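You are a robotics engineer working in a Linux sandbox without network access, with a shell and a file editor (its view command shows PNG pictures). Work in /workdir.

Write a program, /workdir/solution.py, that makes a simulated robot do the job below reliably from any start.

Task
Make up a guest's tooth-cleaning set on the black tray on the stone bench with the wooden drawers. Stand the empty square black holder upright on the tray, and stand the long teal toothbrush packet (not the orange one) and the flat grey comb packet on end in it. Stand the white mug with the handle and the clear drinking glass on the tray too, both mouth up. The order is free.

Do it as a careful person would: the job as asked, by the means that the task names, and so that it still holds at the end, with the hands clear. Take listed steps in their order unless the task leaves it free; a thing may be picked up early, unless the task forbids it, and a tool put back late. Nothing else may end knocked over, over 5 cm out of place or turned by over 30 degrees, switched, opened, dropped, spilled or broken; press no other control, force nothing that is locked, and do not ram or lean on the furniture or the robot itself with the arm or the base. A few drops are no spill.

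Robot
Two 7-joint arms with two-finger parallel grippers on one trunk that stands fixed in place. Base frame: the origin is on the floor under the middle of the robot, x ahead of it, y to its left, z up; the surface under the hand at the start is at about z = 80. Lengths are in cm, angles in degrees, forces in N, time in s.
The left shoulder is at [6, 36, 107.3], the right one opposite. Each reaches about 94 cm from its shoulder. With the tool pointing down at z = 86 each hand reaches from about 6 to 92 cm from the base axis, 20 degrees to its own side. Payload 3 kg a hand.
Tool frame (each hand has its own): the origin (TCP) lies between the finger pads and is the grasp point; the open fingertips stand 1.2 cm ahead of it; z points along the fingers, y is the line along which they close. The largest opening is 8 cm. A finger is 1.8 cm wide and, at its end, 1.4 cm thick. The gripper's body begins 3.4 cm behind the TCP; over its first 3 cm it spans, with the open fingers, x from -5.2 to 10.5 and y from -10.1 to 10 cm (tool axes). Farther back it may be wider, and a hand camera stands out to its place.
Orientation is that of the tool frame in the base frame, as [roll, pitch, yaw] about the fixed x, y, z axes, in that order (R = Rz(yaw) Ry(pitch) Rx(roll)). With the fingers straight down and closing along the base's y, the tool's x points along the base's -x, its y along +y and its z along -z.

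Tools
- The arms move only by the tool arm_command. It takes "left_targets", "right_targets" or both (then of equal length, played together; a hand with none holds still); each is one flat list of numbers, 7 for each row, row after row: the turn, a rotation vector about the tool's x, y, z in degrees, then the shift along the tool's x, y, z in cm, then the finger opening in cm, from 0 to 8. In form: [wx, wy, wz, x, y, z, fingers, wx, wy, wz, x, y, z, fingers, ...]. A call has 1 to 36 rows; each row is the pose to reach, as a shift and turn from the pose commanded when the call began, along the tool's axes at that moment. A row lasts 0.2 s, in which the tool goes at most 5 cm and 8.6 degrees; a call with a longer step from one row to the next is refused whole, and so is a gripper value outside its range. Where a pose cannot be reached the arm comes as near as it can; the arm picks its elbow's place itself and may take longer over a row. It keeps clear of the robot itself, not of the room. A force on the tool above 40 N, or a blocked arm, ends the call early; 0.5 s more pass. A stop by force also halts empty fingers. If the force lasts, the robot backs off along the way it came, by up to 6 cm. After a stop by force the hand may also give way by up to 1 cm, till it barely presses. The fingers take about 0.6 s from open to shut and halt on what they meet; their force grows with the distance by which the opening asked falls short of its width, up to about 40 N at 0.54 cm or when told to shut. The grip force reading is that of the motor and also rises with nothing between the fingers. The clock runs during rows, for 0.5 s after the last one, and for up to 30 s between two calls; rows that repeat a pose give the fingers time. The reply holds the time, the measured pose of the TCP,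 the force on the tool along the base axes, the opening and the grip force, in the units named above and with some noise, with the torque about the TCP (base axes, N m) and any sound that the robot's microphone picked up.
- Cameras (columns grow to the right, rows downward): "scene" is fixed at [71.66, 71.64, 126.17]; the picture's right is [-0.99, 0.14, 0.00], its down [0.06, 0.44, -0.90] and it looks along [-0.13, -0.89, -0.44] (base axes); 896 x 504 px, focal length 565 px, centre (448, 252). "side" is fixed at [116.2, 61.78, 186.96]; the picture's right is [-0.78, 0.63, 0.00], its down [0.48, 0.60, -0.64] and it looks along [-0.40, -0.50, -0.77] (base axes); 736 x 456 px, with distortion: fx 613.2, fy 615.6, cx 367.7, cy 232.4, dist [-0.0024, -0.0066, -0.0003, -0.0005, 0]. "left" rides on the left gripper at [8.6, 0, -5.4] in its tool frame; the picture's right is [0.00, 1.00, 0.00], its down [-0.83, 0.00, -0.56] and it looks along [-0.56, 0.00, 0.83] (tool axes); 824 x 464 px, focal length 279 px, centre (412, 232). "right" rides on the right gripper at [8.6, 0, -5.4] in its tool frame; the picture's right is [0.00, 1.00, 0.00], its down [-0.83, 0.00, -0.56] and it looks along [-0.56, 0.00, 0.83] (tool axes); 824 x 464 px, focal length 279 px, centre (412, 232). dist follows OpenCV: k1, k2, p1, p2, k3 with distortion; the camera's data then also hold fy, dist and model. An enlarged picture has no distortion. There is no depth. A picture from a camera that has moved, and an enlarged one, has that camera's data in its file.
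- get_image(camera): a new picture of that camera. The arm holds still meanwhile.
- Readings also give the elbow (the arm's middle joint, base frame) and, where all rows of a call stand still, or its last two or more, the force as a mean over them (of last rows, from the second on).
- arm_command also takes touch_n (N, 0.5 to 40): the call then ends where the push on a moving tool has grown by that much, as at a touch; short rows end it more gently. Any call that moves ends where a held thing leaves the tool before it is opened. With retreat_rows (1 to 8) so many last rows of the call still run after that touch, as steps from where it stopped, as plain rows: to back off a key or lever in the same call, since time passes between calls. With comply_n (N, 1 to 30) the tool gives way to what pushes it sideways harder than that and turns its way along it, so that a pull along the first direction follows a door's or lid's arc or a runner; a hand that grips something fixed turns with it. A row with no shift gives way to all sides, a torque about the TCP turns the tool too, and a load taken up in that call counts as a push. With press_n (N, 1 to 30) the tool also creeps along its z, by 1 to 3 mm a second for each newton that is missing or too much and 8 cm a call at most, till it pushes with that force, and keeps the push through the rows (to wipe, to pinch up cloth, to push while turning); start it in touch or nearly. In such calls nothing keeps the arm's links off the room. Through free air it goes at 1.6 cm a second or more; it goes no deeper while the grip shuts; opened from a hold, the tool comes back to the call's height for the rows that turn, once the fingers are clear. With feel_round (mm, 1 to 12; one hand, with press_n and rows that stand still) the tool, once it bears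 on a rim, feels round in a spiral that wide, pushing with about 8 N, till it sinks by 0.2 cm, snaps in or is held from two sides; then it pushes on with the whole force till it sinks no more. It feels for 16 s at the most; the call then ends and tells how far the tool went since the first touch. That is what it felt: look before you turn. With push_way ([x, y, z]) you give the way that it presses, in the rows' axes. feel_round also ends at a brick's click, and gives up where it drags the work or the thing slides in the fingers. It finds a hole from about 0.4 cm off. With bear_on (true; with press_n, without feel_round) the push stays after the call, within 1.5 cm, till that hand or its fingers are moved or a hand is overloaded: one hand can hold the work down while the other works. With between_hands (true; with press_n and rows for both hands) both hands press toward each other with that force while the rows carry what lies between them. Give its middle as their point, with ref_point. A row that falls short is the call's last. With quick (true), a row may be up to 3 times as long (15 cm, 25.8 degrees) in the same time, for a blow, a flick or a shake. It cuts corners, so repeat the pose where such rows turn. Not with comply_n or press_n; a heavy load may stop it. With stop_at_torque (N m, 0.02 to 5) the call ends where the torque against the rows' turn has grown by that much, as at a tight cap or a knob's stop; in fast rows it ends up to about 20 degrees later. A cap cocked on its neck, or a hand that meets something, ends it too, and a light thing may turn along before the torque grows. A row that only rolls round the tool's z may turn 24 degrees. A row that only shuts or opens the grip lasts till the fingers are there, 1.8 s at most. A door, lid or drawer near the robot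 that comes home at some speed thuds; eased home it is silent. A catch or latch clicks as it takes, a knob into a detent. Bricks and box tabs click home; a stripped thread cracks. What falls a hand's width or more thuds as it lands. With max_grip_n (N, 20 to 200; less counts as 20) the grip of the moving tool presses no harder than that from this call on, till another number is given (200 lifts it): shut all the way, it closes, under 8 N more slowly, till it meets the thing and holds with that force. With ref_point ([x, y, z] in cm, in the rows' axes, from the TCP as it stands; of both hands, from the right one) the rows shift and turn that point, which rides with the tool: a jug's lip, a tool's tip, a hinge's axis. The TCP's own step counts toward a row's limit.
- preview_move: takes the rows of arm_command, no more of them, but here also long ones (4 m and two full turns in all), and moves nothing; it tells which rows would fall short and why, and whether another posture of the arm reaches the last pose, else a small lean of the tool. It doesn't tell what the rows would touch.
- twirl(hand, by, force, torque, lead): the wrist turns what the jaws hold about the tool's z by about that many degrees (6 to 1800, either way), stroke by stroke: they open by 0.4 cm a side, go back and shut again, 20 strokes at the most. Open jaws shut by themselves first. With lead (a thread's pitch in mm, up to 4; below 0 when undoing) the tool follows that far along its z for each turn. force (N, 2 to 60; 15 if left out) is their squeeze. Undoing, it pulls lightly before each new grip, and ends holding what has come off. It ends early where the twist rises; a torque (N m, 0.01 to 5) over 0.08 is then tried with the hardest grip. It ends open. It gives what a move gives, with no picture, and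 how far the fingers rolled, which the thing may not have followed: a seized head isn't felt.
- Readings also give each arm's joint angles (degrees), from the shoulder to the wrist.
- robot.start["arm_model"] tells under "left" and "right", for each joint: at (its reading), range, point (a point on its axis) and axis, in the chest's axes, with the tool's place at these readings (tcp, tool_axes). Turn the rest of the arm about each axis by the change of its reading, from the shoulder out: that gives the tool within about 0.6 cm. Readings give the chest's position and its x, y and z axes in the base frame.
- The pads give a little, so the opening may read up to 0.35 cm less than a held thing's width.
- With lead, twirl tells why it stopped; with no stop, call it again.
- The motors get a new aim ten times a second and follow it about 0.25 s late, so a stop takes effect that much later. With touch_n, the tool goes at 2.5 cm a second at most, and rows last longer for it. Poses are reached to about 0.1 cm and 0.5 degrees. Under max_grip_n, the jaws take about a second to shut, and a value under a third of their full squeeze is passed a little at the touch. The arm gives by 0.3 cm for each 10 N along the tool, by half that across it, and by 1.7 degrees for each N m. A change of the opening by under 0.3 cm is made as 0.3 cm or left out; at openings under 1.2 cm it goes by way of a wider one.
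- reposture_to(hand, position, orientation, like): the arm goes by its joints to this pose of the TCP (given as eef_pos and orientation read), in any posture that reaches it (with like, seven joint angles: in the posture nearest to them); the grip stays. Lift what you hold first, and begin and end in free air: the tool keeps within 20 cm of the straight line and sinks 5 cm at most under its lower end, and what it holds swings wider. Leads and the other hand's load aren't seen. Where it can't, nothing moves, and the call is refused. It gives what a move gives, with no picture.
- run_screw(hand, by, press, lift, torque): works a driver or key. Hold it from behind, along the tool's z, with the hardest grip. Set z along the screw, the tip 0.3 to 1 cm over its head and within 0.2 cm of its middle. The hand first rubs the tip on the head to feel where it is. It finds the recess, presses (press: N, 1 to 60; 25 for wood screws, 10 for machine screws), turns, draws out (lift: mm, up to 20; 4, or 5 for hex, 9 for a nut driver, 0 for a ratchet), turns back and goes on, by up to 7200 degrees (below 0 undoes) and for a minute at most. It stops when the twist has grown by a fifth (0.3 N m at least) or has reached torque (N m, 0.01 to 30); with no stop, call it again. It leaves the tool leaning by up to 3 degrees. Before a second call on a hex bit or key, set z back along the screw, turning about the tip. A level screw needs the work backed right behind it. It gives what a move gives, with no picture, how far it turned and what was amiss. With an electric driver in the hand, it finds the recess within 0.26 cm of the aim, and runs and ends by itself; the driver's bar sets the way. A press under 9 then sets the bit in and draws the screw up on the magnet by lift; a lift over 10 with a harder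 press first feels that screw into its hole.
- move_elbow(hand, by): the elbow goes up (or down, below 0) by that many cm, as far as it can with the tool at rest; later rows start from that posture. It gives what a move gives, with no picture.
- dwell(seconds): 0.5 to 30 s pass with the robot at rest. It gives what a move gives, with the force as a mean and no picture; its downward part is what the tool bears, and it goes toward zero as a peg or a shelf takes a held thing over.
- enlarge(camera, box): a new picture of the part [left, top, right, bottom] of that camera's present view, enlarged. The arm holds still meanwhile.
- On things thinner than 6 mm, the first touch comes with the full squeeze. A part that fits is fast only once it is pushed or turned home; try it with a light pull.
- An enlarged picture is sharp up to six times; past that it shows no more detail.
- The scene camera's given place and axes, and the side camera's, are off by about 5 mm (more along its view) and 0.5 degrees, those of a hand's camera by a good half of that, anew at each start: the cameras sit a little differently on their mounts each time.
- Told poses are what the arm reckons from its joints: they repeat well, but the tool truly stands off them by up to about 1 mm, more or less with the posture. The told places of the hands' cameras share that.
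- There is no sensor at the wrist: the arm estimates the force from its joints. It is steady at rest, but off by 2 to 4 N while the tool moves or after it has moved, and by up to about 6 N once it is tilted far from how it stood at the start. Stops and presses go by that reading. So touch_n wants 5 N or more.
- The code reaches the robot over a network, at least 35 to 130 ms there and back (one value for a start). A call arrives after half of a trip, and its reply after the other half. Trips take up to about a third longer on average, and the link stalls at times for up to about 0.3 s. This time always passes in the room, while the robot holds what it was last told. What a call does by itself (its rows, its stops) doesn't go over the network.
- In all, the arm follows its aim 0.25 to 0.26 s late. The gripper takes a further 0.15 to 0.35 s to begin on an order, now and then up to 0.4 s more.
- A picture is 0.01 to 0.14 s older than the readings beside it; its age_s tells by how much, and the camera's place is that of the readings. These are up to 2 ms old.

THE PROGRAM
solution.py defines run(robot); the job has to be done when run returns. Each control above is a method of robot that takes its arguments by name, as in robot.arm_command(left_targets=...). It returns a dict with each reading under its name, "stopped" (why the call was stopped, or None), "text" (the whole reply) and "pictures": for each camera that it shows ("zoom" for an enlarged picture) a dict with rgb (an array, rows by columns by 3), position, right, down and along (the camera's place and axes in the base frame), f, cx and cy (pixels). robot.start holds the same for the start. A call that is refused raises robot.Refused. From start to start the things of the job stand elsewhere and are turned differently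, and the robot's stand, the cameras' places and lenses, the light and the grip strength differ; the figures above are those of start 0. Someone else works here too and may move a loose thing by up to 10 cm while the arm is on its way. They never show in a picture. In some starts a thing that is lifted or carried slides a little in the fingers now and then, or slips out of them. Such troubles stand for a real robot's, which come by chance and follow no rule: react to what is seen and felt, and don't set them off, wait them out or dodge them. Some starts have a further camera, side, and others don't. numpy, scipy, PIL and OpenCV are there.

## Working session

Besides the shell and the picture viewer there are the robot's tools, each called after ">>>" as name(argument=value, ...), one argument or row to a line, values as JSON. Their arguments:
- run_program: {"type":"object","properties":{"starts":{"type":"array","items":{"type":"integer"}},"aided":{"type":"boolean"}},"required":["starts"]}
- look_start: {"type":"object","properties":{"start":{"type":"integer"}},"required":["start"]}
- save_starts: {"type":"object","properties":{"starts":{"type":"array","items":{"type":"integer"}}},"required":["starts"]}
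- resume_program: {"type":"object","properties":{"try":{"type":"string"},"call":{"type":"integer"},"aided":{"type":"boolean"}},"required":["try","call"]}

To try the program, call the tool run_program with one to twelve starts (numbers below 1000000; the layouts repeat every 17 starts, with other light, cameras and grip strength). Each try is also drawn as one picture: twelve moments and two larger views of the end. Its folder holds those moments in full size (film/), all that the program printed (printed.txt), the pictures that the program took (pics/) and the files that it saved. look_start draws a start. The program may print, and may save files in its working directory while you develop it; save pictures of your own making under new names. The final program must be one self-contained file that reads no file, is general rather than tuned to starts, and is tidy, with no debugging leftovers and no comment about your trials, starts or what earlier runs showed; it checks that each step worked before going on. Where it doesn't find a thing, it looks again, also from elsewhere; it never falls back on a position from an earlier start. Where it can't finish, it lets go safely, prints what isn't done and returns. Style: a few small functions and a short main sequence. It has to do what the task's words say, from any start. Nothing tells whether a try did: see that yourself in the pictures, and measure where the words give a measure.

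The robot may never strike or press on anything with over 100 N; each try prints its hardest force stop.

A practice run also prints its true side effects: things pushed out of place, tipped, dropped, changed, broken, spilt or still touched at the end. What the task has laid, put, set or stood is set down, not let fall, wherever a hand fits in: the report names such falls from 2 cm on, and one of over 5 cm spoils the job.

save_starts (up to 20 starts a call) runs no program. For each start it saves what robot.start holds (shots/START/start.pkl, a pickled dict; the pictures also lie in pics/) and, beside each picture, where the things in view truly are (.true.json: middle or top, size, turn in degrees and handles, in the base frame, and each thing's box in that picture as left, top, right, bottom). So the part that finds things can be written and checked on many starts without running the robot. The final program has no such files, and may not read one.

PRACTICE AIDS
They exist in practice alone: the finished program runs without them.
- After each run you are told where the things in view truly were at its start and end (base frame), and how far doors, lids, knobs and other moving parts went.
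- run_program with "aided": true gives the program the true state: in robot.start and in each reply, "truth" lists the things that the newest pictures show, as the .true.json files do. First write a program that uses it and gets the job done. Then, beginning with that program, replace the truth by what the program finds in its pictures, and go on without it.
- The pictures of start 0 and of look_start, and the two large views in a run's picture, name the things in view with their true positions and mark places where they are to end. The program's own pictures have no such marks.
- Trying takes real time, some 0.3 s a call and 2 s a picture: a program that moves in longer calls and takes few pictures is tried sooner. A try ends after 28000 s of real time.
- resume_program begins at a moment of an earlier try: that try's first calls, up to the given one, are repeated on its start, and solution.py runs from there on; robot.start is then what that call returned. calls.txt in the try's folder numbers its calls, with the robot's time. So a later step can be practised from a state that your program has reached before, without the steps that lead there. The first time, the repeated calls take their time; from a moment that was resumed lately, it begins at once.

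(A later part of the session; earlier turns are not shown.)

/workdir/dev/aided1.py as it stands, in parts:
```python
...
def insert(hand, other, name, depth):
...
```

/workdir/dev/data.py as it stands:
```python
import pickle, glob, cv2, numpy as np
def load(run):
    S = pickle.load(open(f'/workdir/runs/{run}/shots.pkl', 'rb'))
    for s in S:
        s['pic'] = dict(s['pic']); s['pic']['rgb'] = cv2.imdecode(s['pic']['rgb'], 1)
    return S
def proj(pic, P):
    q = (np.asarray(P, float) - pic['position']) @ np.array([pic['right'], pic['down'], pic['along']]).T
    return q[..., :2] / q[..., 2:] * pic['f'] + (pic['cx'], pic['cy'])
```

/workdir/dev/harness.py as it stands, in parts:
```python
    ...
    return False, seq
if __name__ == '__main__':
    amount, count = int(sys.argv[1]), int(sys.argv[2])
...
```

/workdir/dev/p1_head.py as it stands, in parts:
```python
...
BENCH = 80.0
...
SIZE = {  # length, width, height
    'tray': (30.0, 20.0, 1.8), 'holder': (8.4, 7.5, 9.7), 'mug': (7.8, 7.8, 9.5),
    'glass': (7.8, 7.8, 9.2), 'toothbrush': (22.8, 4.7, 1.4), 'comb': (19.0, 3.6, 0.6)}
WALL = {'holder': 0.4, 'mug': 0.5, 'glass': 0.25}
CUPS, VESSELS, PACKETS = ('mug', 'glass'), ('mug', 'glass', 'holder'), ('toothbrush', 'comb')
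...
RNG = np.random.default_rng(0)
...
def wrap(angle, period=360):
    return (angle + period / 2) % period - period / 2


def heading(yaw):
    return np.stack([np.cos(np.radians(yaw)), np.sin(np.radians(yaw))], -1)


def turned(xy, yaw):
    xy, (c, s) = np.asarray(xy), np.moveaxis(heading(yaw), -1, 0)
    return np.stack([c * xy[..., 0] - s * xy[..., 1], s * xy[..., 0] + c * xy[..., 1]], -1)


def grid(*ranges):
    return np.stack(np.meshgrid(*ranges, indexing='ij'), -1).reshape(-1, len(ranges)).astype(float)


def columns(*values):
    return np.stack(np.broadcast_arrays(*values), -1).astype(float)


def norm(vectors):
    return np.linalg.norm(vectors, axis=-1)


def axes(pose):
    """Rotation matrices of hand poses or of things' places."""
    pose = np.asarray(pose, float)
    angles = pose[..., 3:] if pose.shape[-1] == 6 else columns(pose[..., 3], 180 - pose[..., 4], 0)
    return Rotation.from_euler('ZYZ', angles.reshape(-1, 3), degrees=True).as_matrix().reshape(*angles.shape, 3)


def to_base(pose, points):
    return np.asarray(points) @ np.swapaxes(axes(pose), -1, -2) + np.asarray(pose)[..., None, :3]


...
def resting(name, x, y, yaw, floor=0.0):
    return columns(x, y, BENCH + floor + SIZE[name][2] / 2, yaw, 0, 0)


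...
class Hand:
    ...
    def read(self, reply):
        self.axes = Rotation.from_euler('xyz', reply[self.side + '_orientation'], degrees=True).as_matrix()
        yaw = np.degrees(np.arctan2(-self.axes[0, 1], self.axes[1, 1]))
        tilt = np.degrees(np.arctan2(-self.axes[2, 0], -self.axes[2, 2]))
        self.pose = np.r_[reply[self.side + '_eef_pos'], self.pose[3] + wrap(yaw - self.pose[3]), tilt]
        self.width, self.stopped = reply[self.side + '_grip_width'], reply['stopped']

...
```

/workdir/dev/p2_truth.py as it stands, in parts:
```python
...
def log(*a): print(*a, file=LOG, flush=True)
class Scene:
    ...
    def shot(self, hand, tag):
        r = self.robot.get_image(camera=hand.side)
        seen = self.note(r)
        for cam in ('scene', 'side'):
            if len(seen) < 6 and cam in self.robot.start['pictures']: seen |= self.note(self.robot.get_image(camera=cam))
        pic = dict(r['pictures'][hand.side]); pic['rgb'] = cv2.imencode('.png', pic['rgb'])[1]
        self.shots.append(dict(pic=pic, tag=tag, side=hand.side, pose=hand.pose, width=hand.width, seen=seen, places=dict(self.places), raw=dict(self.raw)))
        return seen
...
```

```bash
cd /workdir; cat > dev/p2a_vision.py <<'E'
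# ---------------------------------------------------------------- seeing

def outline(name):
    """The thing's edges as rows of point, direction, side it is seen from (or zeros) and tube radius."""
    length, width, height = SIZE[name]
    top, up, anywhere, rows = height / 2, (0, 0, 1), (0, 0, 0), []
    if name in CUPS:
        rim, foot = length / 2 - WALL[name] / 2, FOOT[name]
        for c, s in heading(np.arange(0, 360, 15)):
            rows += [(rim * c, rim * s, top - WALL[name] / 2, -s, c, 0, *anywhere, r * WALL[name] / 2) for r in (1, -1)]
            rows += [(foot * c, foot * s, -top, -s, c, 0, *((c, s, 0) if name == 'mug' else anywhere), 0)]
        for share, r in product(np.linspace(0.1, 0.8, 6), (1, -1)):
            rows += [(0, 0, height * share - top, *up, *anywhere, r * (foot + share * (length / 2 - foot)))]
        for (c, s), r in product(heading(np.arange(-75, 76, 25)) if name == 'mug' else [], (0.6, -0.6)):
            rows += [(HANDLE[0] + HANDLE[1] * c, 0, HANDLE[3] + HANDLE[2] * s, -s, 0, c, 1, 0, 2.5, r)]
        return np.array(rows)
    half = np.array([length, width]) / 2
    for out in np.round(heading(np.arange(0, 360, 90))):
        along, span = turned(out, 90), abs(out[::-1]) @ half
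        corner = half * (out + along)
        for share in np.linspace(-0.85, 0.85, int(span) + 4):
            xy = half * (out + share * along)
            rows += [(*xy, 0 if name in PACKETS else top, *along, 0, *anywhere, 0)]
            if name == 'holder':
                rows += [(*xy, -top, *along, 0, *out, 0, 0), (*corner, share * top, *up, *(out + along), 1.5, 0)]
    return np.array(rows)


class View:
    """A picture of a hand's camera, as edge directions and as colours relative to the bench's."""

    def __init__(self, picture, hand):
        self.origin, self.focal = np.array(picture['position']), picture['f']
        self.axes = np.array([picture[key] for key in ('right', 'down', 'along')]).T
        self.centre = picture['cx'] + 1j * picture['cy']
        tone = cv2.GaussianBlur(np.log(picture['rgb'].astype(np.float32) + 8), (0, 0), 0.8)
        self.open = np.ones(tone.shape[:2], np.uint8)
        self.open[[0, -1]] = self.open[:, [0, -1]] = 0
        self.open[int(picture['cy'] + 0.75 * self.focal):] = 0
        for side in (1, -1):
            finger = (FINGER + (0, hand.width / 2, 0)) * (1, side, 1)
            corners = self.pixels(self.seen_from(to_base(hand.pose, finger)))
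            cv2.fillConvexPoly(self.open, cv2.convexHull(columns(corners.real, corners.imag).astype(np.int32)), 0)
        slope = ((cv2.Sobel(tone, -1, 1, 0) + 1j * cv2.Sobel(tone, -1, 0, 1)) ** 2).sum(-1)
        edges = self.open * slope / (ndimage.maximum_filter(abs(slope), 5) + NOISE * np.median(abs(slope)))
        self.edges = {blur: ndimage.gaussian_filter(edges, blur) * np.hypot(1, blur) for blur in BLURS}
        bench = self.sample(tone, self.pixels(self.seen_from(WORK_AREA)))[0]
        bench = bench[self.sample(self.open, self.pixels(self.seen_from(WORK_AREA)))[0] > 0]
        red, green, blue = np.moveaxis(tone - np.median(bench[bench[:, 1] >= np.median(bench[:, 1])], 0), -1, 0)
        self.colours = cv2.GaussianBlur(np.dstack([green, green - red, blue - green]), (0, 0), 1.5)

    def seen_from(self, points):
        return (points - self.origin) @ self.axes

    def pixels(self, rays):
        return self.centre + self.focal * (rays[..., 0] + 1j * rays[..., 1]) / np.maximum(rays[..., 2], 0.1)

    def sample(self, image, pixels):
        rows = np.clip(pixels.imag + 0.5, 0, len(image) - 1).astype(int)
        cols = np.clip(pixels.real + 0.5, 0, image.shape[1] - 1).astype(int)
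        return image[rows, cols], self.open[rows, cols]

    def evidence(self, name, places, blur):
        """Sums of edge agreement and of colour agreement at these places, and of their weights."""
        model, turn = OUTLINE[name], np.swapaxes(axes(places), -1, -2) @ self.axes
        middle = self.seen_from(places[..., None, :3])
        rays, along = model[:, :3] @ turn + middle, model[:, 3:6] @ turn
        facing = ((model[:, 6:9] @ turn) * rays).sum(-1) <= 0
        aside = np.cross(along, rays)
        pixels = self.pixels(rays + aside * (model[:, 9] / norm(aside))[..., None])
        normal = aside[..., 0] + 1j * aside[..., 1]
        if name in CUPS:
            normal = 1j * (self.pixels(rays + aside * (model[:, 9] / norm(aside))[..., None] + 0.01 * along) - pixels)
        edge, shown = self.sample(self.edges[blur], pixels)
        agreement = (edge * normal.conj() / normal).real
        colour, inside = self.sample(self.colours, self.pixels(CORE * SIZE[name] @ turn + middle))
        likeness = 1 / (1 + norm((colour - COLOUR[name][0]) / COLOUR[name][1]) ** 4)
        return np.array([(agreement * shown * facing).mean(-1), (shown * facing).mean(-1),
                         (likeness * inside).mean(-1), inside.mean(-1)])


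FOOT = {'mug': 3.75, 'glass': 3.4}
HANDLE = [3.9, 3.2, 2.9, 0.0]
NOISE = 6
BLURS = (6, 2.5, 1)
FINGER = np.vstack([grid([-1.1, 1.1], [-0.2, 1.7], [1.4]), grid([-1.6, 1.6], [0.6, 3.2], [-3.4])])
WORK_AREA = grid(np.arange(58, 85), np.arange(-50, 50), [BENCH])
CORE = grid([-0.3, -0.1, 0.1, 0.3], [-0.3, 0.3], [-0.3, 0.3])
COLOUR = {'tray': ((-2.0, -0.03, 0), (1.0, 0.3, 0.3)), 'holder': ((-3.2, 0, 0.1), (1.3, 1, 1)),
          'toothbrush': ((-0.5, 0.65, 0.22), (1.5, 0.4, 0.2)), 'comb': ((-0.6, 0.08, 0), (1.0, 0.06, 0.15)),
          'mug': ((-0.2, 0, 0), (1.2, 0.15, 0.2)), 'glass': ((0, 0, 0), (9, 9, 9))}
OUTLINE = {name: outline(name) for name in SIZE}


def match(views, name, places, blur):
    edge, shown, colour, inside = sum(view.evidence(name, places, blur) for view in views)
    return edge / (shown + 0.2), colour / (inside + 0.05)
E
cat > dev/vis.py <<'E'
import sys, os, time; sys.path.insert(0, '/workdir/dev')
from data import *
exec(open('/workdir/dev/p1_head.py').read()); exec(open('/workdir/dev/p2a_vision.py').read())
np.set_printoptions(precision=2, suppress=True, linewidth=200)
class H:
    def __init__(s, shot): s.pose, s.width = shot['pose'], shot['width']
def view(shot): return View(shot['pic'], H(shot))
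def runs(*pats): return sorted(os.path.basename(r) for p in pats for r in glob.glob('/workdir/runs/' + p + '*'))
E
cat > /tmp/a.py <<'E'
exec(open('/workdir/dev/vis.py').read())
S=load('012_start37')
print([(i,s['tag']) for i,s in enumerate(S) if s['tag']!='survey'])
out=[]
for i in (0,4,5,20):
    t=time.time(); v=view(S[i]); print(time.time()-t)
    e=v.edges[1]
    hsv=np.dstack([(np.angle(e)%(2*np.pi))*90/np.pi,np.full(e.shape,150),np.clip(abs(e)*255,0,255)]).astype(np.uint8)
    im=S[i]['pic']['rgb'][...,::-1].copy(); im[...,2][v.open==0]=160
    out.append(np.hstack([im,cv2.cvtColor(hsv,cv2.COLOR_HSV2BGR)]))
cv2.imwrite('/tmp/v.png',cv2.resize(np.vstack(out),None,fx=0.85,fy=0.85,interpolation=cv2.INTER_AREA))
E
python3 /tmp/a.py
```

```text
[(3, 'confirm mug'), (4, 'confirm mug'), (5, 'glance mug'), (9, 'confirm glass'), (10, 'confirm glass'), (11, 'glance glass'), (15, 'confirm holder'), (16, 'confirm holder'), (17, 'glance holder'), (21, 'confirm toothbrush'), (22, 'confirm toothbrush'), (23, 'glance toothbrush'), (27, 'confirm toothbrush'), (28, 'confirm toothbrush'), (29, 'held toothbrush'), (30, 'held toothbrush'), (31, 'glance toothbrush'), (32, 'glance toothbrush'), (33, 'glance toothbrush'), (37, 'confirm comb'), (38, 'confirm comb'), (39, 'held comb'), (40, 'held comb'), (41, 'glance comb'), (42, 'glance comb'), (43, 'glance comb')]
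0.10153365135192871
0.09529423713684082
0.07783865928649902
0.07954955101013184
```

View /tmp/v.png

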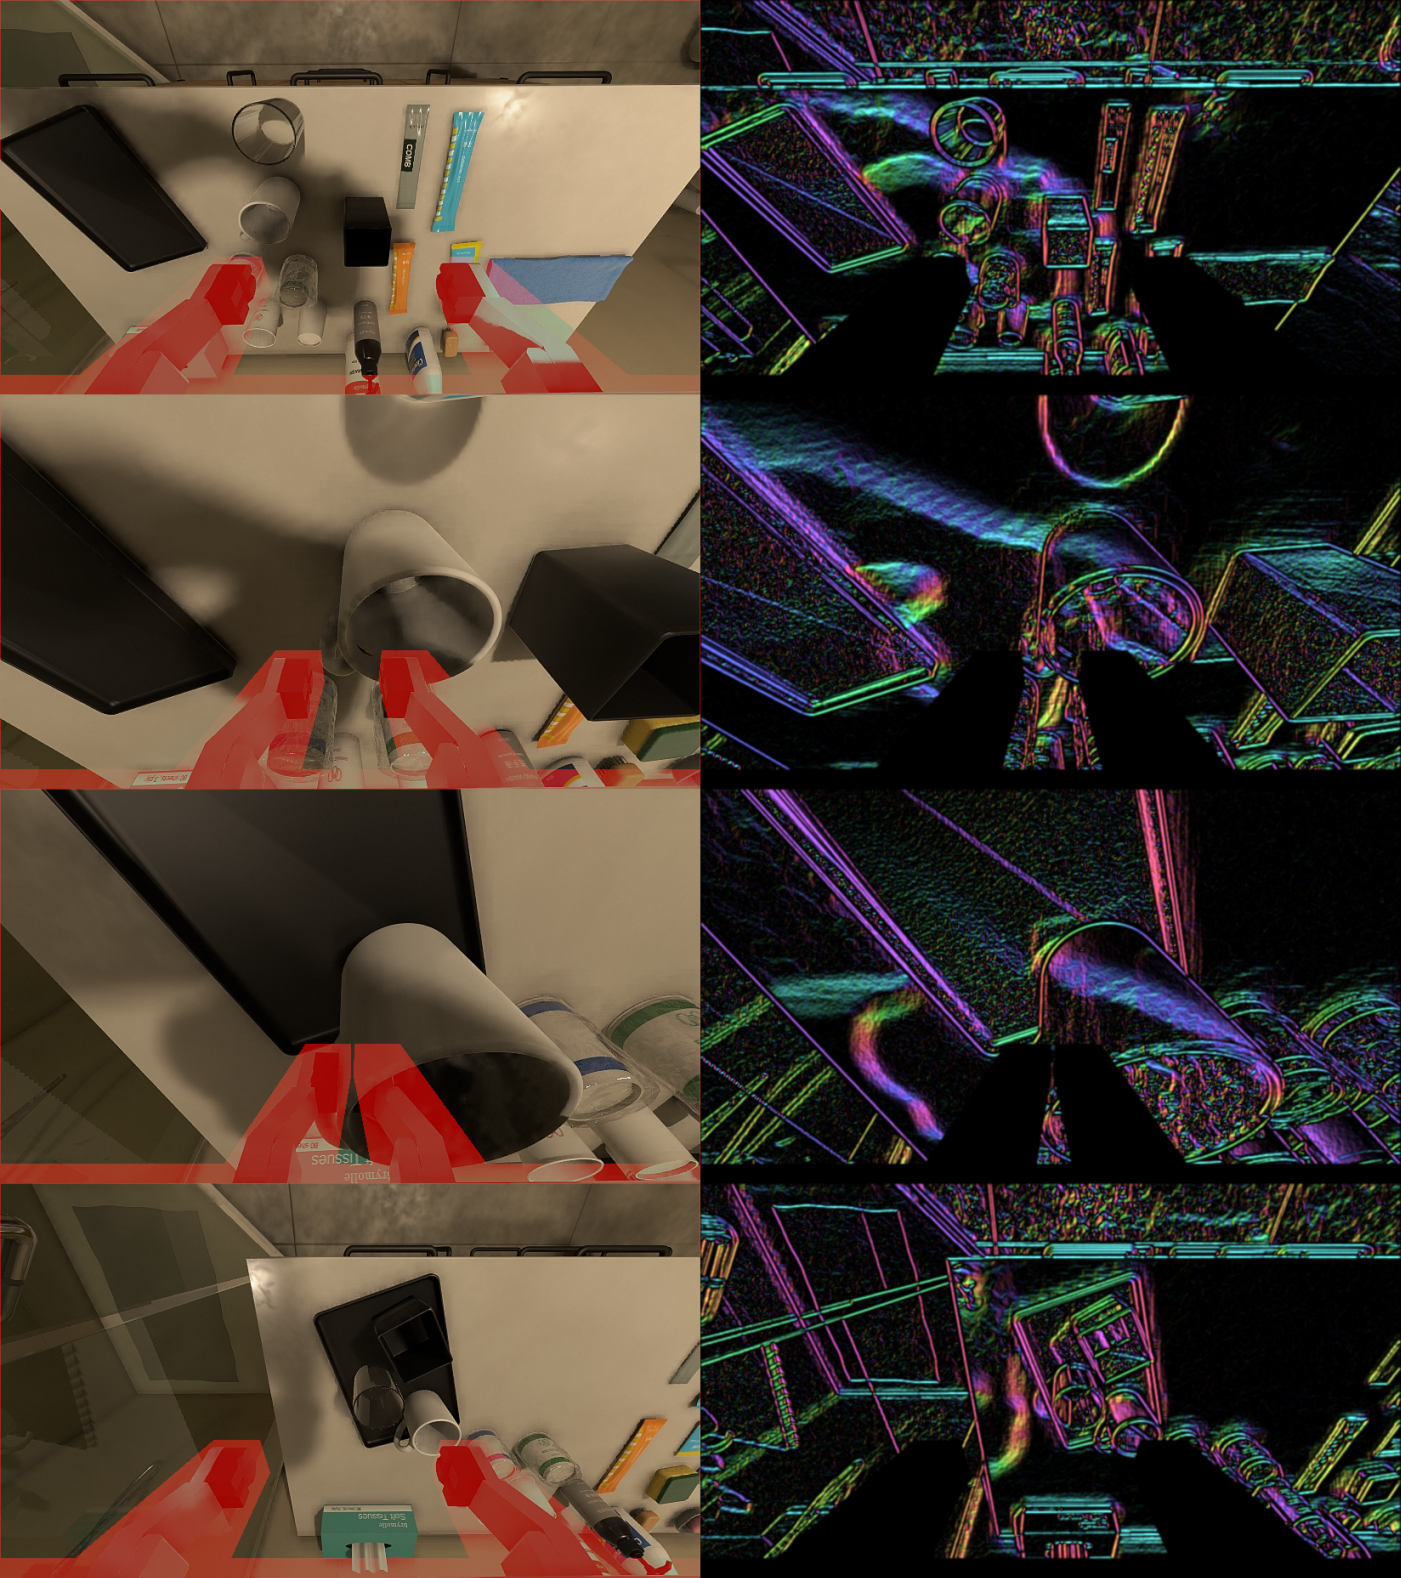

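```bash
cd /workdir; python3 - <<'E'
p=open('dev/p2a_vision.py').read()
a=p.index("        slope = ((cv2.Sobel"); b=p.index("        self.edges =")
p=p[:a]+'''        slope = ((cv2.Sobel(tone, -1, 1, 0) + 1j * cv2.Sobel(tone, -1, 0, 1)) ** 2).sum(-1)
        strength = abs(slope) + 1e-9
        crest = cv2.morphologyEx(strength, cv2.MORPH_TOPHAT, np.ones((7, 7)))
        edges = self.open * slope / strength * crest / (cv2.dilate(strength, np.ones((5, 5))) + NOISE * np.median(strength))
'''+p[b:]
a=p.index("    def evidence"); b=p.index("FOOT = ")
p=p[:a]+'''    def edge_fit(self, name, places, blur):
        """How well the picture's edges run along the thing's at these places, and how much of them shows."""
        model, turn = OUTLINE[name], np.swapaxes(axes(places), -1, -2) @ self.axes
        rays, along = model[:, :3] @ turn + self.seen_from(places[..., None, :3]), model[:, 3:6] @ turn
        facing = ((model[:, 6:9] @ turn) * rays).sum(-1) <= 0
        aside = np.cross(along, rays)
        rays += aside * (model[:, 9] / norm(aside))[..., None]
        pixels = self.pixels(rays)
        direction = self.pixels(rays + 0.01 * along) - pixels + 1e-9
        edge, shown = self.sample(self.edges[blur], pixels)
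        agreement = -(edge * direction.conj() / direction).real
        return np.array([(agreement * shown * facing).mean(-1), (shown * facing).mean(-1)])

    def colour_fit(self, name, places):
        colour, shown = self.sample(self.colours, self.pixels(self.seen_from(to_base(places, CORE * SIZE[name]))))
        likeness = 1 / (1 + norm((colour - COLOUR[name][0]) / COLOUR[name][1]) ** 4)
        return np.array([(likeness * shown).mean(-1), shown.mean(-1)])


'''+p[b:]
a=p.index("def match(")
p=p[:a]+'''def pooled(fits):
    total, shown = sum(fits)
    return total / (shown + 0.15)


def match(views, name, places, blur):
    edges = pooled(view.edge_fit(name, places, blur) for view in views)
    return edges * (0.4 + 0.6 * pooled(view.colour_fit(name, places) for view in views))


def refine(views, name, places, spread):
    """Climb from each place to the best match near it; returns the places and their matches."""
    for blur, scale in zip((6, 6, 2.5, 2.5, 1, 1, 1), (1, 0.6, 0.4, 0.25, 0.15, 0.1, 0.05)):
        trials = places[:, None] + RNG.normal(size=(len(places), 40, 6)) * spread * scale
        trials[:, 0] = places
        scores = match(views, name, trials, blur)
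        places = trials[range(len(places)), scores.argmax(1)]
    return places, scores.max(1)


def search(views, name, places, spread, count=6):
    """The best matches, well apart, that are found by starting from the likeliest of these places."""
    places = places[np.argsort(-pooled(view.colour_fit(name, places) for view in views))[:2500]]
    scores, seeds = match(views, name, places, 6), []
    for _ in range(count):
        seeds.append(places[scores.argmax()])
        scores[norm(places[:, :3] - seeds[-1][:3]) < 2.5] = -1
    return refine(views, name, np.array(seeds), spread)
'''
open('dev/p2a_vision.py','w').write(p)
E
cat > dev/ev_global.py <<'E'
exec(open('/workdir/dev/vis.py').read())
acc={}
YS={'tray':6,'holder':15,'mug':360,'glass':360,'toothbrush':6,'comb':6}
for run in runs(*sys.argv[1:]):
    S=load(run); idx=[i for i,s in enumerate(S) if s['tag']=='survey'][::3]
    for k in (0,3):
        if k>=len(idx): continue
        i=idx[k]; V=[view(s) for s in S[i:i+3]]; pl=S[i+2]['places']
        for name in SIZE:
            t=time.time()
            g=grid(np.arange(50,92,1.5),np.arange(-72,45,1.5),np.arange(0,180,YS[name]))
            floor=0.4 if pl[name][2]-SIZE[name][2]/2>80.25 else 0
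            P,sc=search(V,name,resting(name,*g.T,floor),np.array([.8,.8,0,0,0,0])+np.array([0,0,0,{'mug':120,'glass':0,'holder':10}.get(name,4),0,0]))
            d=norm(P[:,:2]-pl[name][:2]); good=d<1.2
            tb=sc[good].max() if good.any() else 0; fb=sc[d>2.5].max() if (d>2.5).any() else 0
            j=np.where(good,sc,-9).argmax()
            e=wrap(P[j,3]-pl[name][3],360 if name=='mug' else 180)*(name!='glass')
            acc.setdefault((name,k),[]).append((tb,fb,tb-fb,d[j],abs(e),time.time()-t))
            if tb<fb+0.08: print(run,k,name,round(tb,2),round(fb,2),P[np.where(d>2.5,sc,-9).argmax()][:4],pl[name][:4])
for key,v in acc.items():
    v=np.array(v); print(key,'true',np.percentile(v[:,0],[0,50]),'false',np.percentile(v[:,1],[50,100]),'margin',v[:,2].min().round(2),'err',np.percentile(v[:,3],[50,100]),'yaw',np.percentile(v[:,4],[50,100]),'t',v[:,5].mean().round(2))
E
python3 dev/ev_global.py 006 012
```

```text
006_start17 0 mug 0.26 0.26 [62.71 -2.32 84.75 87.76] [ 78.56 -12.89  84.7   15.  ]
006_start17 0 toothbrush 0.35 0.29 [68.99 23.68 80.7  -0.76] [73.  24.  80.7  0. ]
006_start17 0 comb 0.46 0.39 [67.2  15.93 80.3  -0.31] [70.  16.  80.3  0. ]
006_start17 3 glass 0.25 0.23 [ 68.48 -51.78  85.     0.  ] [ 79.2 -49.2  85.   61. ]
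006_start19 0 mug 0.25 0.25 [ 61.77   0.05  84.75 122.7 ] [ 76.1  -9.   84.7 180. ]
006_start19 0 toothbrush 0.3 0.25 [65.66 18.08 80.7  -0.28] [68.  19.  80.7  0. ]
006_start19 0 comb 0.34 0.27 [62.58 12.81 80.3  -0.67] [ 65.   13.5  80.3 179. ]
006_start19 3 tray 0.21 0.17 [ 60.66 -22.94  80.9   84.01] [ 64.7 -28.7  80.9 174. ]
006_start19 3 glass 0.32 0.3 [ 73.72 -26.5   85.     0.  ] [ 64.3 -32.4  85.   70. ]
006_start19 3 comb 0.36 0.3 [62.54 12.77 80.3  -0.64] [ 65.   13.5  80.3 179. ]
006_start29 0 mug 0.22 0.22 [ 70.97 -11.73  84.75 -87.53] [ 76.1   1.   84.7 180. ]
006_start29 0 glass 0.34 0.26 [76.51  1.16 84.6   0.  ] [ 70.9 -11.8  84.6  -1. ]
006_start29 0 toothbrush 0.32 0.27 [61.92 26.8  80.7  -2.07] [64.5 26.7 80.7 -1. ]
006_start29 3 mug 0.19 0.21 [  75.37  -32.16   85.15 -212.72] [ 65.5  -37.07  85.1  178.  ]
006_start29 3 glass 0.28 0.24 [ 65.61 -37.28  85.     0.  ] [ 75.4 -32.1  85.    0. ]
012_start34 0 mug 0.24 0.24 [  62.56   -1.75   84.75 -136.86] [ 78.56 -12.89  84.7   15.  ]
012_start34 0 toothbrush 0.34 0.28 [68.77 24.25 80.7  -1.02] [73.  24.  80.7  0. ]
012_start34 0 comb 0.43 0.37 [67.03 16.54 80.3  -0.38] [70.  16.  80.3  0. ]
012_start34 3 glass 0.29 0.25 [ 68.37 -50.83  85.     0.  ] [ 79.2 -49.2  85.   56. ]
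012_start34 3 toothbrush 0.35 0.27 [68.79 24.28 80.7   0.21] [73.  24.  80.7  0. ]
012_start35 0 mug 0.25 0.23 [ 61.1    6.87  84.75 110.13] [69.7  -9.73 84.7   4.  ]
012_start35 0 toothbrush 0.28 0.29 [63.94 29.19 80.7   0.67] [68.  29.  80.7  0. ]
012_start35 0 comb 0.33 0.32 [62.12 21.01 80.3   0.26] [65.  21.  80.3  0. ]
012_start35 3 mug 0.27 0.2 [ 75.37 -42.6   85.15  48.91] [ 79.94 -32.38  85.1  -40.  ]
012_start35 3 glass 0.29 0.24 [ 80.51 -33.14  85.     0.  ] [  75.5  -41.9   85.  -154. ]
012_start35 3 toothbrush 0.28 0.29 [63.94 29.09 80.7   0.68] [68.  29.  80.7  0. ]
012_start35 3 comb 0.4 0.33 [62.11 20.99 80.3   1.14] [65.  21.  80.3  0. ]
012_start36 0 mug 0.19 0.21 [ 61.74   0.51  84.75 143.05] [ 76.1  -9.   84.7 180. ]
012_start36 0 toothbrush 0.23 0.18 [90.55 43.07 80.7  91.96] [68.  19.  80.7  0. ]
012_start36 3 mug 0.19 0.15 [ 64.14 -32.59  85.15 -29.86] [ 73.8 -26.1  85.1 177. ]
012_start36 3 glass 0.24 0.2 [ 74.14 -26.47  85.     0.  ] [ 64.2 -32.6  85.   75. ]
012_start36 3 toothbrush 0.25 0.21 [64.65 19.32 80.7   0.75] [68.  19.  80.7  0. ]
012_start37 0 mug 0.24 0.28 [ 57.63  -0.99  84.75 132.52] [ 71.18  -2.64  84.7  -50.  ]
012_start37 0 toothbrush 0.31 0.31 [63.96 28.04 80.7  -0.18] [68.  29.  80.7  0. ]
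012_start37 3 glass 0.29 0.25 [ 79.05 -28.33  85.     0.  ] [ 73.4 -37.3  85.    0. ]
012_start37 3 toothbrush 0.32 0.29 [63.89 27.93 80.7   0.03] [68.  29.  80.7  0. ]
012_start37 3 comb 0.36 0.28 [62.17 20.35 80.3  -0.18] [65.  21.  80.3  0. ]
012_start38 0 mug 0.21 0.23 [ 57.84   8.45  84.75 101.8 ] [  61.39   -3.82   84.7  -118.  ]
012_start38 0 glass 0.33 0.28 [61.4  -3.96 84.6   0.  ] [ 57.7   8.5  84.6 -38. ]
012_start38 0 toothbrush 0.32 0.3 [64.43 28.26 80.7  -0.64] [68.  29.  80.7  0. ]
012_start38 3 mug 0.27 0.2 [ 67.91 -35.21  85.15  98.92] [ 75.57 -26.7   85.1  -89.  ]
012_start38 3 glass 0.27 0.26 [ 75.11 -26.79  85.     0.  ] [ 68.5 -35.2  85.  -40. ]
012_start38 3 toothbrush 0.32 0.3 [64.44 28.27 80.7  -0.45] [68.  29.  80.7  0. ]
012_start38 3 comb 0.4 0.33 [62.5  20.67 80.3  -1.01] [65.  21.  80.3  0. ]
012_start39 0 mug 0.26 0.24 [ 57.2    2.4   84.75 122.04] [ 60.76 -19.4   84.7  168.  ]
012_start39 3 tray 0.28 0.22 [ 66.18 -61.94  80.9  106.87] [ 69.4 -55.9  80.9  17. ]
012_start39 3 holder 0.23 0.19 [ 60.02 -57.69  85.25   5.42] [  60.7  -55.    85.2 -150. ]
012_start39 3 glass 0.28 0.28 [ 76.72 -49.84  85.     0.  ] [ 70.5 -59.5  85.  111. ]
012_start39 3 toothbrush 0.31 0.28 [64.43 18.73 80.7  -0.17] [68.  19.  80.7  0. ]
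012_start40 0 mug 0.25 0.24 [  61.58    7.75   84.75 -201.11] [ 76.1  -4.   84.7 180. ]
012_start40 0 toothbrush 0.26 0.27 [64.53 23.81 80.7  -0.44] [68.  24.  80.7  0. ]
012_start40 3 mug 0.24 0.17 [ 74.48 -50.38  85.15 115.17] [ 62.74 -51.87  85.1   79.  ]
012_start40 3 glass 0.25 0.28 [ 63.37 -52.01  85.     0.  ] [ 74.  -50.3  85.  120. ]
012_start40 3 toothbrush 0.31 0.27 [64.63 23.94 80.7   0.34] [68.  24.  80.7  0. ]
012_start41 0 mug 0.21 0.23 [ 57.86   5.82  84.75 128.41] [ 76.1   1.   84.7 180. ]
012_start41 0 toothbrush 0.3 0.3 [63.81 29.63 80.7   0.63] [68.  29.  80.7  0. ]
012_start41 0 comb 0.38 0.32 [62.03 21.59 80.3   0.6 ] [65.  21.  80.3  0. ]
012_start41 3 mug 0.21 0.2 [ 68.49 -24.52  85.15  63.41] [ 58.66 -29.88  85.1   98.  ]
012_start41 3 glass 0.27 0.22 [ 58.7  -29.71  85.     0.  ] [ 68.5 -24.8  85.   70. ]
012_start41 3 toothbrush 0.3 0.3 [63.87 29.71 80.7   1.52] [68.  29.  80.7  0. ]
012_start41 3 comb 0.36 0.33 [62.07 21.66 80.3  -0.11] [65.  21.  80.3  0. ]
012_start42 0 mug 0.29 0.27 [ 61.96   3.76  84.75 126.16] [ 76.1  -4.   84.7 180. ]
012_start42 0 toothbrush 0.31 0.32 [64.03 23.57 80.7  -0.28] [68.  24.  80.7  0. ]
012_start42 0 comb 0.39 0.37 [62.1  15.86 80.3  -0.67] [65.  16.  80.3  0. ]
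012_start42 3 tray 0.35 0.28 [ 63.83 -33.21  80.9   68.76] [ 65.2 -30.9  80.9  68. ]
012_start42 3 mug 0.24 0.2 [ 68.61 -31.72  85.15 -92.94] [ 58.83 -37.47  85.1  100.  ]
012_start42 3 glass 0.28 0.29 [ 58.89 -37.21  85.     0.  ] [ 68.6 -31.8  85.   10. ]
012_start42 3 toothbrush 0.35 0.31 [63.94 23.51 80.7  -0.33] [68.  24.  80.7  0. ]
('tray', 0) true [0.29 0.48] false [0.26 0.34] margin 0.1 err [0.46 0.99] yaw [0.4  0.82] t 0.8
('holder', 0) true [0.22 0.27] false [0.1  0.13] margin 0.12 err [0.44 1.11] yaw [ 0.83 87.71] t 0.44
('mug', 0) true [0.19 0.25] false [0.24 0.28] margin -0.03 err [0.38 0.86] yaw [ 54.4  170.43] t 0.22
('glass', 0) true [0.28 0.35] false [0.26 0.28] margin 0.05 err [0.27 0.69] yaw [0. 0.] t 0.19
('toothbrush', 0) true [0.23 0.31] false [0.28 0.32] margin -0.01 err [0.5  0.98] yaw [0.57 0.95] t 0.74
('comb', 0) true [0.25 0.38] false [0.26 0.39] margin 0.02 err [0.37 0.71] yaw [0.29 0.9 ] t 0.75
('tray', 3) true [0.21 0.33] false [0.2  0.28] margin 0.05 err [0.45 0.93] yaw [0.42 0.97] t 0.8
('holder', 3) true [0.19 0.26] false [0.12 0.19] margin 0.04 err [0.37 0.74] yaw [0.54 2.63] t 0.44
('mug', 3) true [0.19 0.27] false [0.19 0.22] margin -0.02 err [0.36 0.68] yaw [  4.05 165.46] t 0.22
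('glass', 3) true [0.24 0.28] false [0.25 0.3 ] margin -0.03 err [0.31 0.74] yaw [0. 0.] t 0.19
('toothbrush', 3) true [0.25 0.32] false [0.28 0.31] margin -0.01 err [0.5  1.12] yaw [0.41 1.26] t 0.76
('comb', 3) true [0.3  0.45] false [0.33 0.42] margin 0.02 err [0.42 0.79] yaw [0.45 1.01] t 0.73
```

```bash
cd /workdir; cat > dev/calib.py <<'E'
exec(open('/workdir/dev/vis.py').read())
from scipy.optimize import minimize
def bil(self, image, pixels):
    r=np.clip(pixels.imag,0,len(image)-1.01); c=np.clip(pixels.real,0,image.shape[1]-1.01)
    r0,c0=r.astype(int),c.astype(int); a,b=r-r0,c-c0
    if image.ndim==3: a,b=a[...,None],b[...,None]
    return (image[r0,c0]*(1-a)+image[r0+1,c0]*a)*(1-b)+(image[r0,c0+1]*(1-a)+image[r0+1,c0+1]*a)*b, self.open[r0,c0]
View.sample=bil
def setcam(v,e):
    if not hasattr(v,'o0'): v.o0,v.a0=v.origin.copy(),v.axes.copy()
    v.origin=v.o0+v.a0@e[:3]; v.axes=v.a0@Rotation.from_rotvec(e[3:],degrees=True).as_matrix()
def collect(run):
    """right-hand views with trustworthy true places of resting things"""
    S=load(run); out=[]
    idx=[i for i,s in enumerate(S) if s['tag']=='survey'][::3]
    for k,i in enumerate(idx[:4]):
        pl=S[i+2]['places']
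        for j in range(3): out.append((view(S[i+j]),pl,[n for n in SIZE]))
        if k+1<len(idx):
            for s in S[i+3:idx[k+1]]:
                if s['tag'].startswith('confirm') and s['side']=='right' and any(t['tag'].startswith('glance') for t in S[i+3:idx[k+1]]):
                    out.append((view(s),pl,[n for n in SIZE]))
    for v,_,_ in out: v.colours=None; del v.edges[6]
    return out
def total(D,blur,names=None):
    t=0
    for v,pl,ns in D:
        for n in (names or ns): t+=v.edge_fit(n,pl[n],blur)[0]
    return t
if __name__=='__main__':
    res={}
    for run in runs(*sys.argv[1:]):
        D=collect(run); e=np.zeros(6)
        def f(e,blur):
            for v,_,_ in D: setcam(v,e)
            return -total(D,blur)+0.02*(e@e)
        s0=f(e,1)
        for blur in (2.5,1): e=minimize(f,e,args=(blur,),method='BFGS',options=dict(eps=0.02,gtol=0.05,maxiter=12)).x
        print(run,len(D),e,round(s0,1),round(f(e,1),1),flush=True); res[run]=e
    old=pickle.load(open('/workdir/dev/cams.pkl','rb')) if os.path.exists('/workdir/dev/cams.pkl') else {}
    old.update(res); pickle.dump(old,open('/workdir/dev/cams.pkl','wb'))
E
time python3 dev/calib.py 006 012
```

```text
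006_start17 18 [-0.01 -0.21  0.18 -0.44  0.19  0.  ] -27.1 -31.4
006_start19 18 [ 0.17  0.15 -0.61 -0.02  0.21 -0.24] -18.6 -34.6
006_start29 20 [-0.3   0.01  0.11 -0.14  0.27 -0.25] -26.2 -29.3
012_start34 18 [-0.47 -0.13  0.06 -0.65 -0.08  0.13] -13.6 -30.4
012_start35 18 [ 0.37 -0.06  0.43 -0.21 -0.12 -0.14] -21.5 -30.6
012_start36 18 [-0.09  0.07  0.27  0.41  0.1  -0.45] -18.3 -29.6
012_start37 18 [ 0.27  0.16  0.05 -0.14  0.32  0.23] -12.2 -30.9
012_start38 18 [ 0.08  0.05 -0.53 -0.45  0.1  -0.49] -17.2 -30.9
012_start39 20 [ 0.29 -0.02 -0.28 -0.09 -0.34 -0.17] -27.6 -32.2
012_start40 20 [ 0.15 -0.17 -0.31  0.01 -0.25 -0.11] -24.6 -30.1
012_start41 18 [-0.23 -0.18  0.34 -0.38 -0.18  0.09] -14.5 -30.6
012_start42 18 [-0.03  0.29 -0.24 -0.1  -0.04  0.13] -21.5 -30.2
real	2m26.646s
user	2m25.289s
sys	0m1.007s
```

```bash
cd /workdir; cat > /tmp/a.py <<'E'
exec(open('/workdir/dev/calib.py').read().split("if __name__")[0])
cams=pickle.load(open('dev/cams.pkl','rb'))
out=[]
for run,i in (('012_start37',2),('012_start35',1),('006_start19',2)):
    S=load(run); s=S[i]; v=view(s); setcam(v,cams[run])
    k=5; row=[]
    for sg,x0 in ((-1,200),(1,480)):
        im=cv2.resize(s['pic']['rgb'][300:410,x0:x0+150,::-1],None,fx=k,fy=k,interpolation=cv2.INTER_CUBIC)
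        im=(255*(im/255.)**0.6).astype(np.uint8)
        P=grid([-0.9,0.9],sg*(s['width']/2+np.array([0,1.4])),[1.2,-1.0])
        px=v.pixels(v.seen_from(to_base(s['pose'],P)))
        for p,q in zip(px,P):
            c=(int((p.real-x0+.5)*k),int((p.imag-300+.5)*k)); cv2.circle(im,c,2,(0,0,255),-1)
            cv2.putText(im,f'{q[0]:.1f},{abs(q[1]):.1f},{q[2]:.1f}',(c[0]+3,c[1]-3),0,0.4,(0,255,255),1)
        row.append(im)
    out.append(np.hstack(row))
cv2.imwrite('/tmp/v.png',np.vstack(out[:2]))
E
python3 /tmp/a.py
```

```text
(no output)
```

View /tmp/v.png

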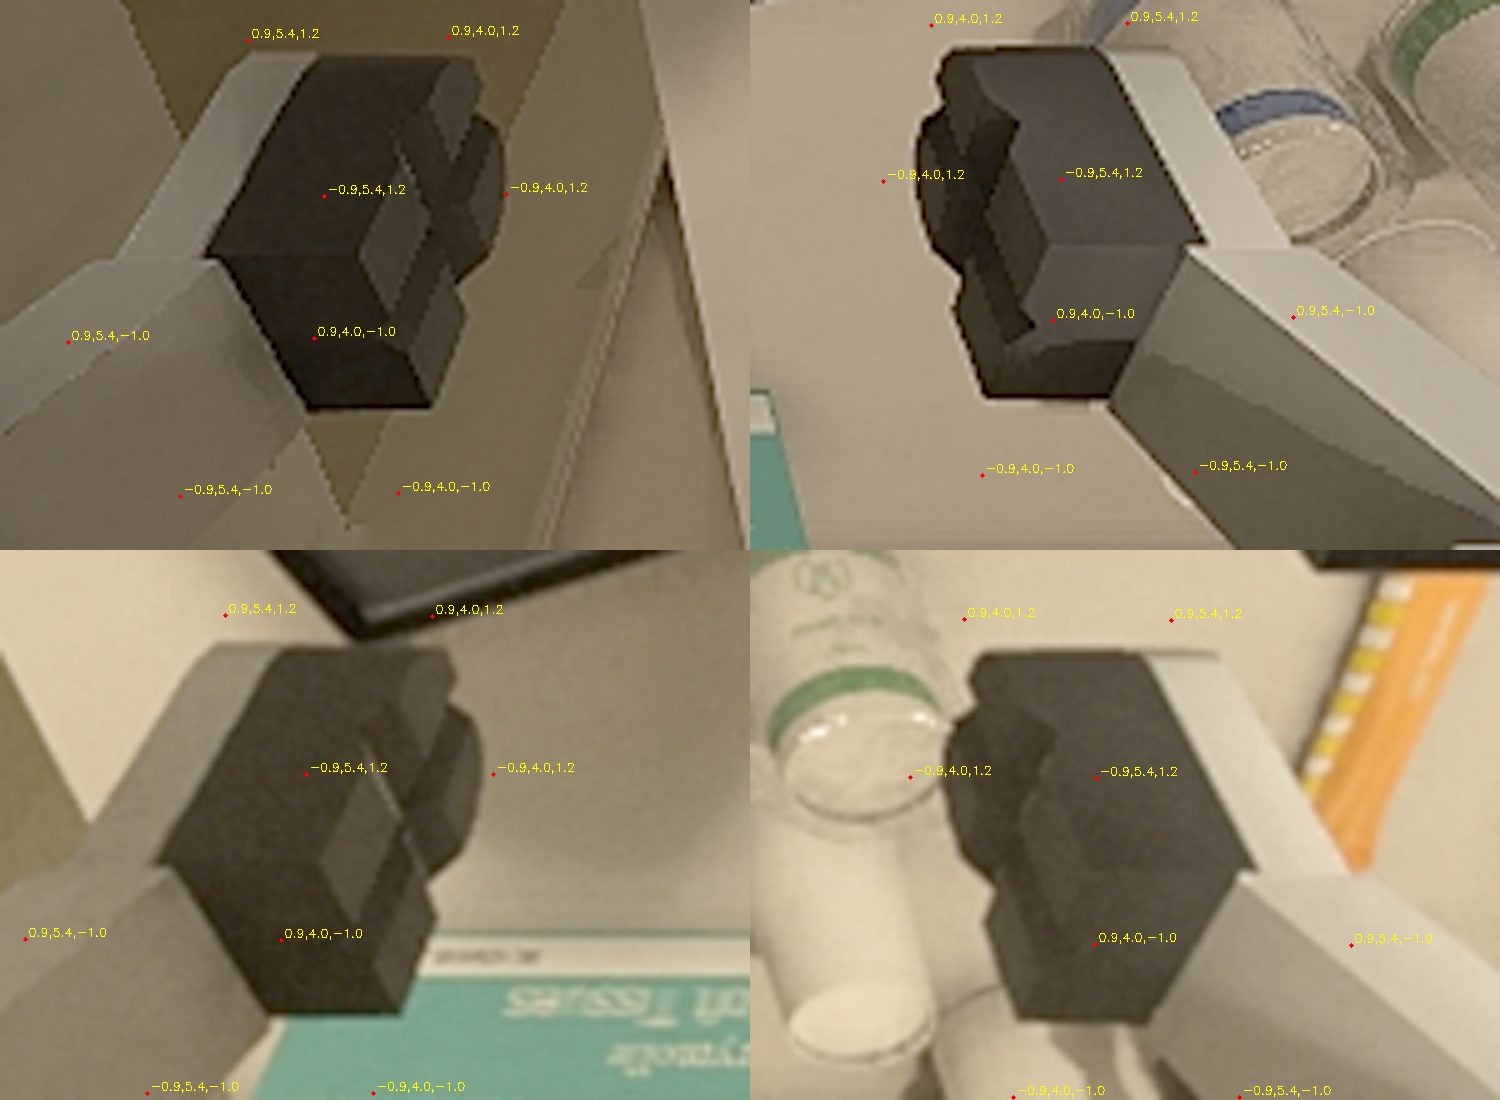

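```bash
cd /workdir; cat > /tmp/b.py <<'E'
exec(open('/workdir/dev/calib.py').read().split("if __name__")[0])
cams=pickle.load(open('dev/cams.pkl','rb'))
D=[]; PADS=[]
for run in list(cams)[::1]:
    d=collect(run)
    d=[d[i] for i in range(len(d)) if i<12 or i>=len(d)-3]
    for v,pl,_ in d:
        setcam(v,cams[run]); v.edges={1:v.edges[1].astype(np.complex64)}
    D+=d
print(len(D))
def scan(name, rows_of, values, label):
    out=[]
    for val in values:
        OUTLINE[name]=np.array(rows_of(val),float)
        t=sum(v.edge_fit(name,pl[name],1) for v,pl,_ in D); out.append(t[0]/t[1])
    out=np.array(out); o=np.argsort(-out)[:4]
    print(name,label,[(np.round(values[i],2).tolist(),round(float(out[i]),2)) for i in o],flush=True)
A=heading(np.arange(0,360,15))
for name,top in (('mug',4.75),('glass',4.6)):
    scan(name,lambda p:[(p[0]*c,p[0]*s,p[1],-s,c,0,0,0,0,r*p[2]) for c,s in A for r in(1,-1)],grid(np.arange(3.4,3.81,.1),top-np.array([0,.1,.2,.3]),[.12,.18,.24]),'rim r,z,tube')
    scan(name,lambda p:[(p[0]*c,p[0]*s,p[1],-s,c,0,*((c,s,0) if name=='mug' else (0,0,0)),0) for c,s in A],grid(np.arange(3.1,3.91,.1),-top+np.array([0,.2,.4,.8])),'foot r,z')
    for z in (-3,0,3): scan(name,lambda p:[(0,0,z+dz,0,0,1,0,0,0,r*p[0]) for dz in(-.5,0,.5) for r in(1,-1)],grid(np.arange(3.2,4.1,.05)),f'side z={z}')
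scan('mug',lambda p:[(p[0]+(p[1]-p[0])*c,0,p[3]+p[2]*s,-s*(p[1]-p[0]),0,c*p[2],0,0,0,r*p[4]) for c,s in heading(np.arange(-75,76,25)) for r in(1,-1)],grid([3.8,4.6],[6.8,7.1],[2.2,2.5,2.8],[0,.3,.6],[.5,.65]),'handle x0,xmax,half h,z0,tube')
for name,zs in (('tray',[.9,.7]),('holder',[4.85,4.7]),('holder',[-4.85,-4.6]),('toothbrush',[-.7,-.35,0,.35]),('comb',[-.3,0,.3])):
    L,W,_=SIZE[name]; sh=np.linspace(-.8,.8,7); f=zs[0]<-4
    scan(name,lambda p:[(t*L/2,s*p[0],p[1],1,0,0,0,s*f,0,0) for t in sh for s in(1,-1)],grid(W/2+np.arange(-.5,.21,.1),zs),'long sides')
    scan(name,lambda p:[(s*p[0],t*W/2,p[1],0,1,0,s*f,0,0,0) for t in sh for s in(1,-1)],grid(L/2+np.arange(-.5,.41,.1),zs),'ends')
E
time python3 /tmp/b.py
```

```text
180
mug rim r,z,tube [([3.8, 4.75, 0.12], 0.4), ([3.7, 4.75, 0.12], 0.4), ([3.8, 4.75, 0.18], 0.37), ([3.6, 4.75, 0.12], 0.37)]
mug foot r,z [([3.8, -4.35], 0.38), ([3.7, -4.35], 0.38), ([3.9, -3.95], 0.35), ([3.7, -4.55], 0.34)]
mug side z=-3 [([3.9], 0.42), ([3.85], 0.41), ([3.95], 0.4), ([3.8], 0.39)]
mug side z=0 [([3.95], 0.39), ([4.0], 0.38), ([3.9], 0.37), ([4.05], 0.36)]
mug side z=3 [([4.0], 0.34), ([3.95], 0.33), ([4.05], 0.33), ([3.9], 0.32)]
glass rim r,z,tube [([3.8, 4.6, 0.12], 0.39), ([3.8, 4.5, 0.12], 0.38), ([3.8, 4.4, 0.12], 0.36), ([3.7, 4.6, 0.12], 0.34)]
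glass foot r,z [([3.6, -4.2], 0.3), ([3.6, -3.8], 0.29), ([3.5, -4.4], 0.28), ([3.5, -4.2], 0.28)]
glass side z=-3 [([3.7], 0.37), ([3.65], 0.36), ([3.75], 0.36), ([3.6], 0.35)]
glass side z=0 [([3.8], 0.35), ([3.75], 0.35), ([3.85], 0.34), ([3.7], 0.33)]
glass side z=3 [([3.9], 0.35), ([3.85], 0.35), ([3.95], 0.34), ([4.0], 0.34)]
mug handle x0,xmax,half h,z0,tube [([4.6, 7.1, 2.8, 0.6, 0.65], 0.2), ([4.6, 7.1, 2.8, 0.6, 0.5], 0.18), ([4.6, 6.8, 2.8, 0.6, 0.65], 0.16), ([4.6, 7.1, 2.5, 0.6, 0.65], 0.16)]
tray long sides [([9.9, 0.9], 0.58), ([9.8, 0.9], 0.55), ([10.0, 0.9], 0.55), ([10.0, 0.7], 0.49)]
tray ends [([14.9, 0.9], 0.59), ([15.0, 0.7], 0.58), ([15.0, 0.9], 0.56), ([14.9, 0.7], 0.55)]
holder long sides [([3.75, 4.85], 0.42), ([3.65, 4.85], 0.41), ([3.55, 4.85], 0.36), ([3.75, 4.7], 0.35)]
holder ends [([4.0, 4.85], 0.54), ([3.9, 4.85], 0.51), ([4.1, 4.85], 0.49), ([4.2, 4.85], 0.43)]
holder long sides [([3.65, -4.6], 0.44), ([3.75, -4.6], 0.43), ([3.55, -4.85], 0.43), ([3.45, -4.85], 0.43)]
holder ends [([4.2, -4.6], 0.62), ([4.1, -4.6], 0.58), ([4.0, -4.85], 0.57), ([4.1, -4.85], 0.57)]
toothbrush long sides [([2.15, 0.0], 0.38), ([2.05, 0.0], 0.38), ([2.25, 0.0], 0.36), ([1.95, 0.0], 0.36)]
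toothbrush ends [([11.5, 0.35], 0.33), ([11.6, 0.35], 0.32), ([11.4, 0.35], 0.28), ([11.5, 0.0], 0.27)]
comb long sides [([1.8, 0.0], 0.47), ([1.7, 0.0], 0.43), ([1.9, 0.0], 0.42), ([1.7, 0.3], 0.39)]
comb ends [([9.6, 0.0], 0.37), ([9.5, 0.0], 0.35), ([9.6, -0.3], 0.31), ([9.7, 0.0], 0.3)]
real	0m34.179s
user	0m33.160s
sys	0m1.175s
```

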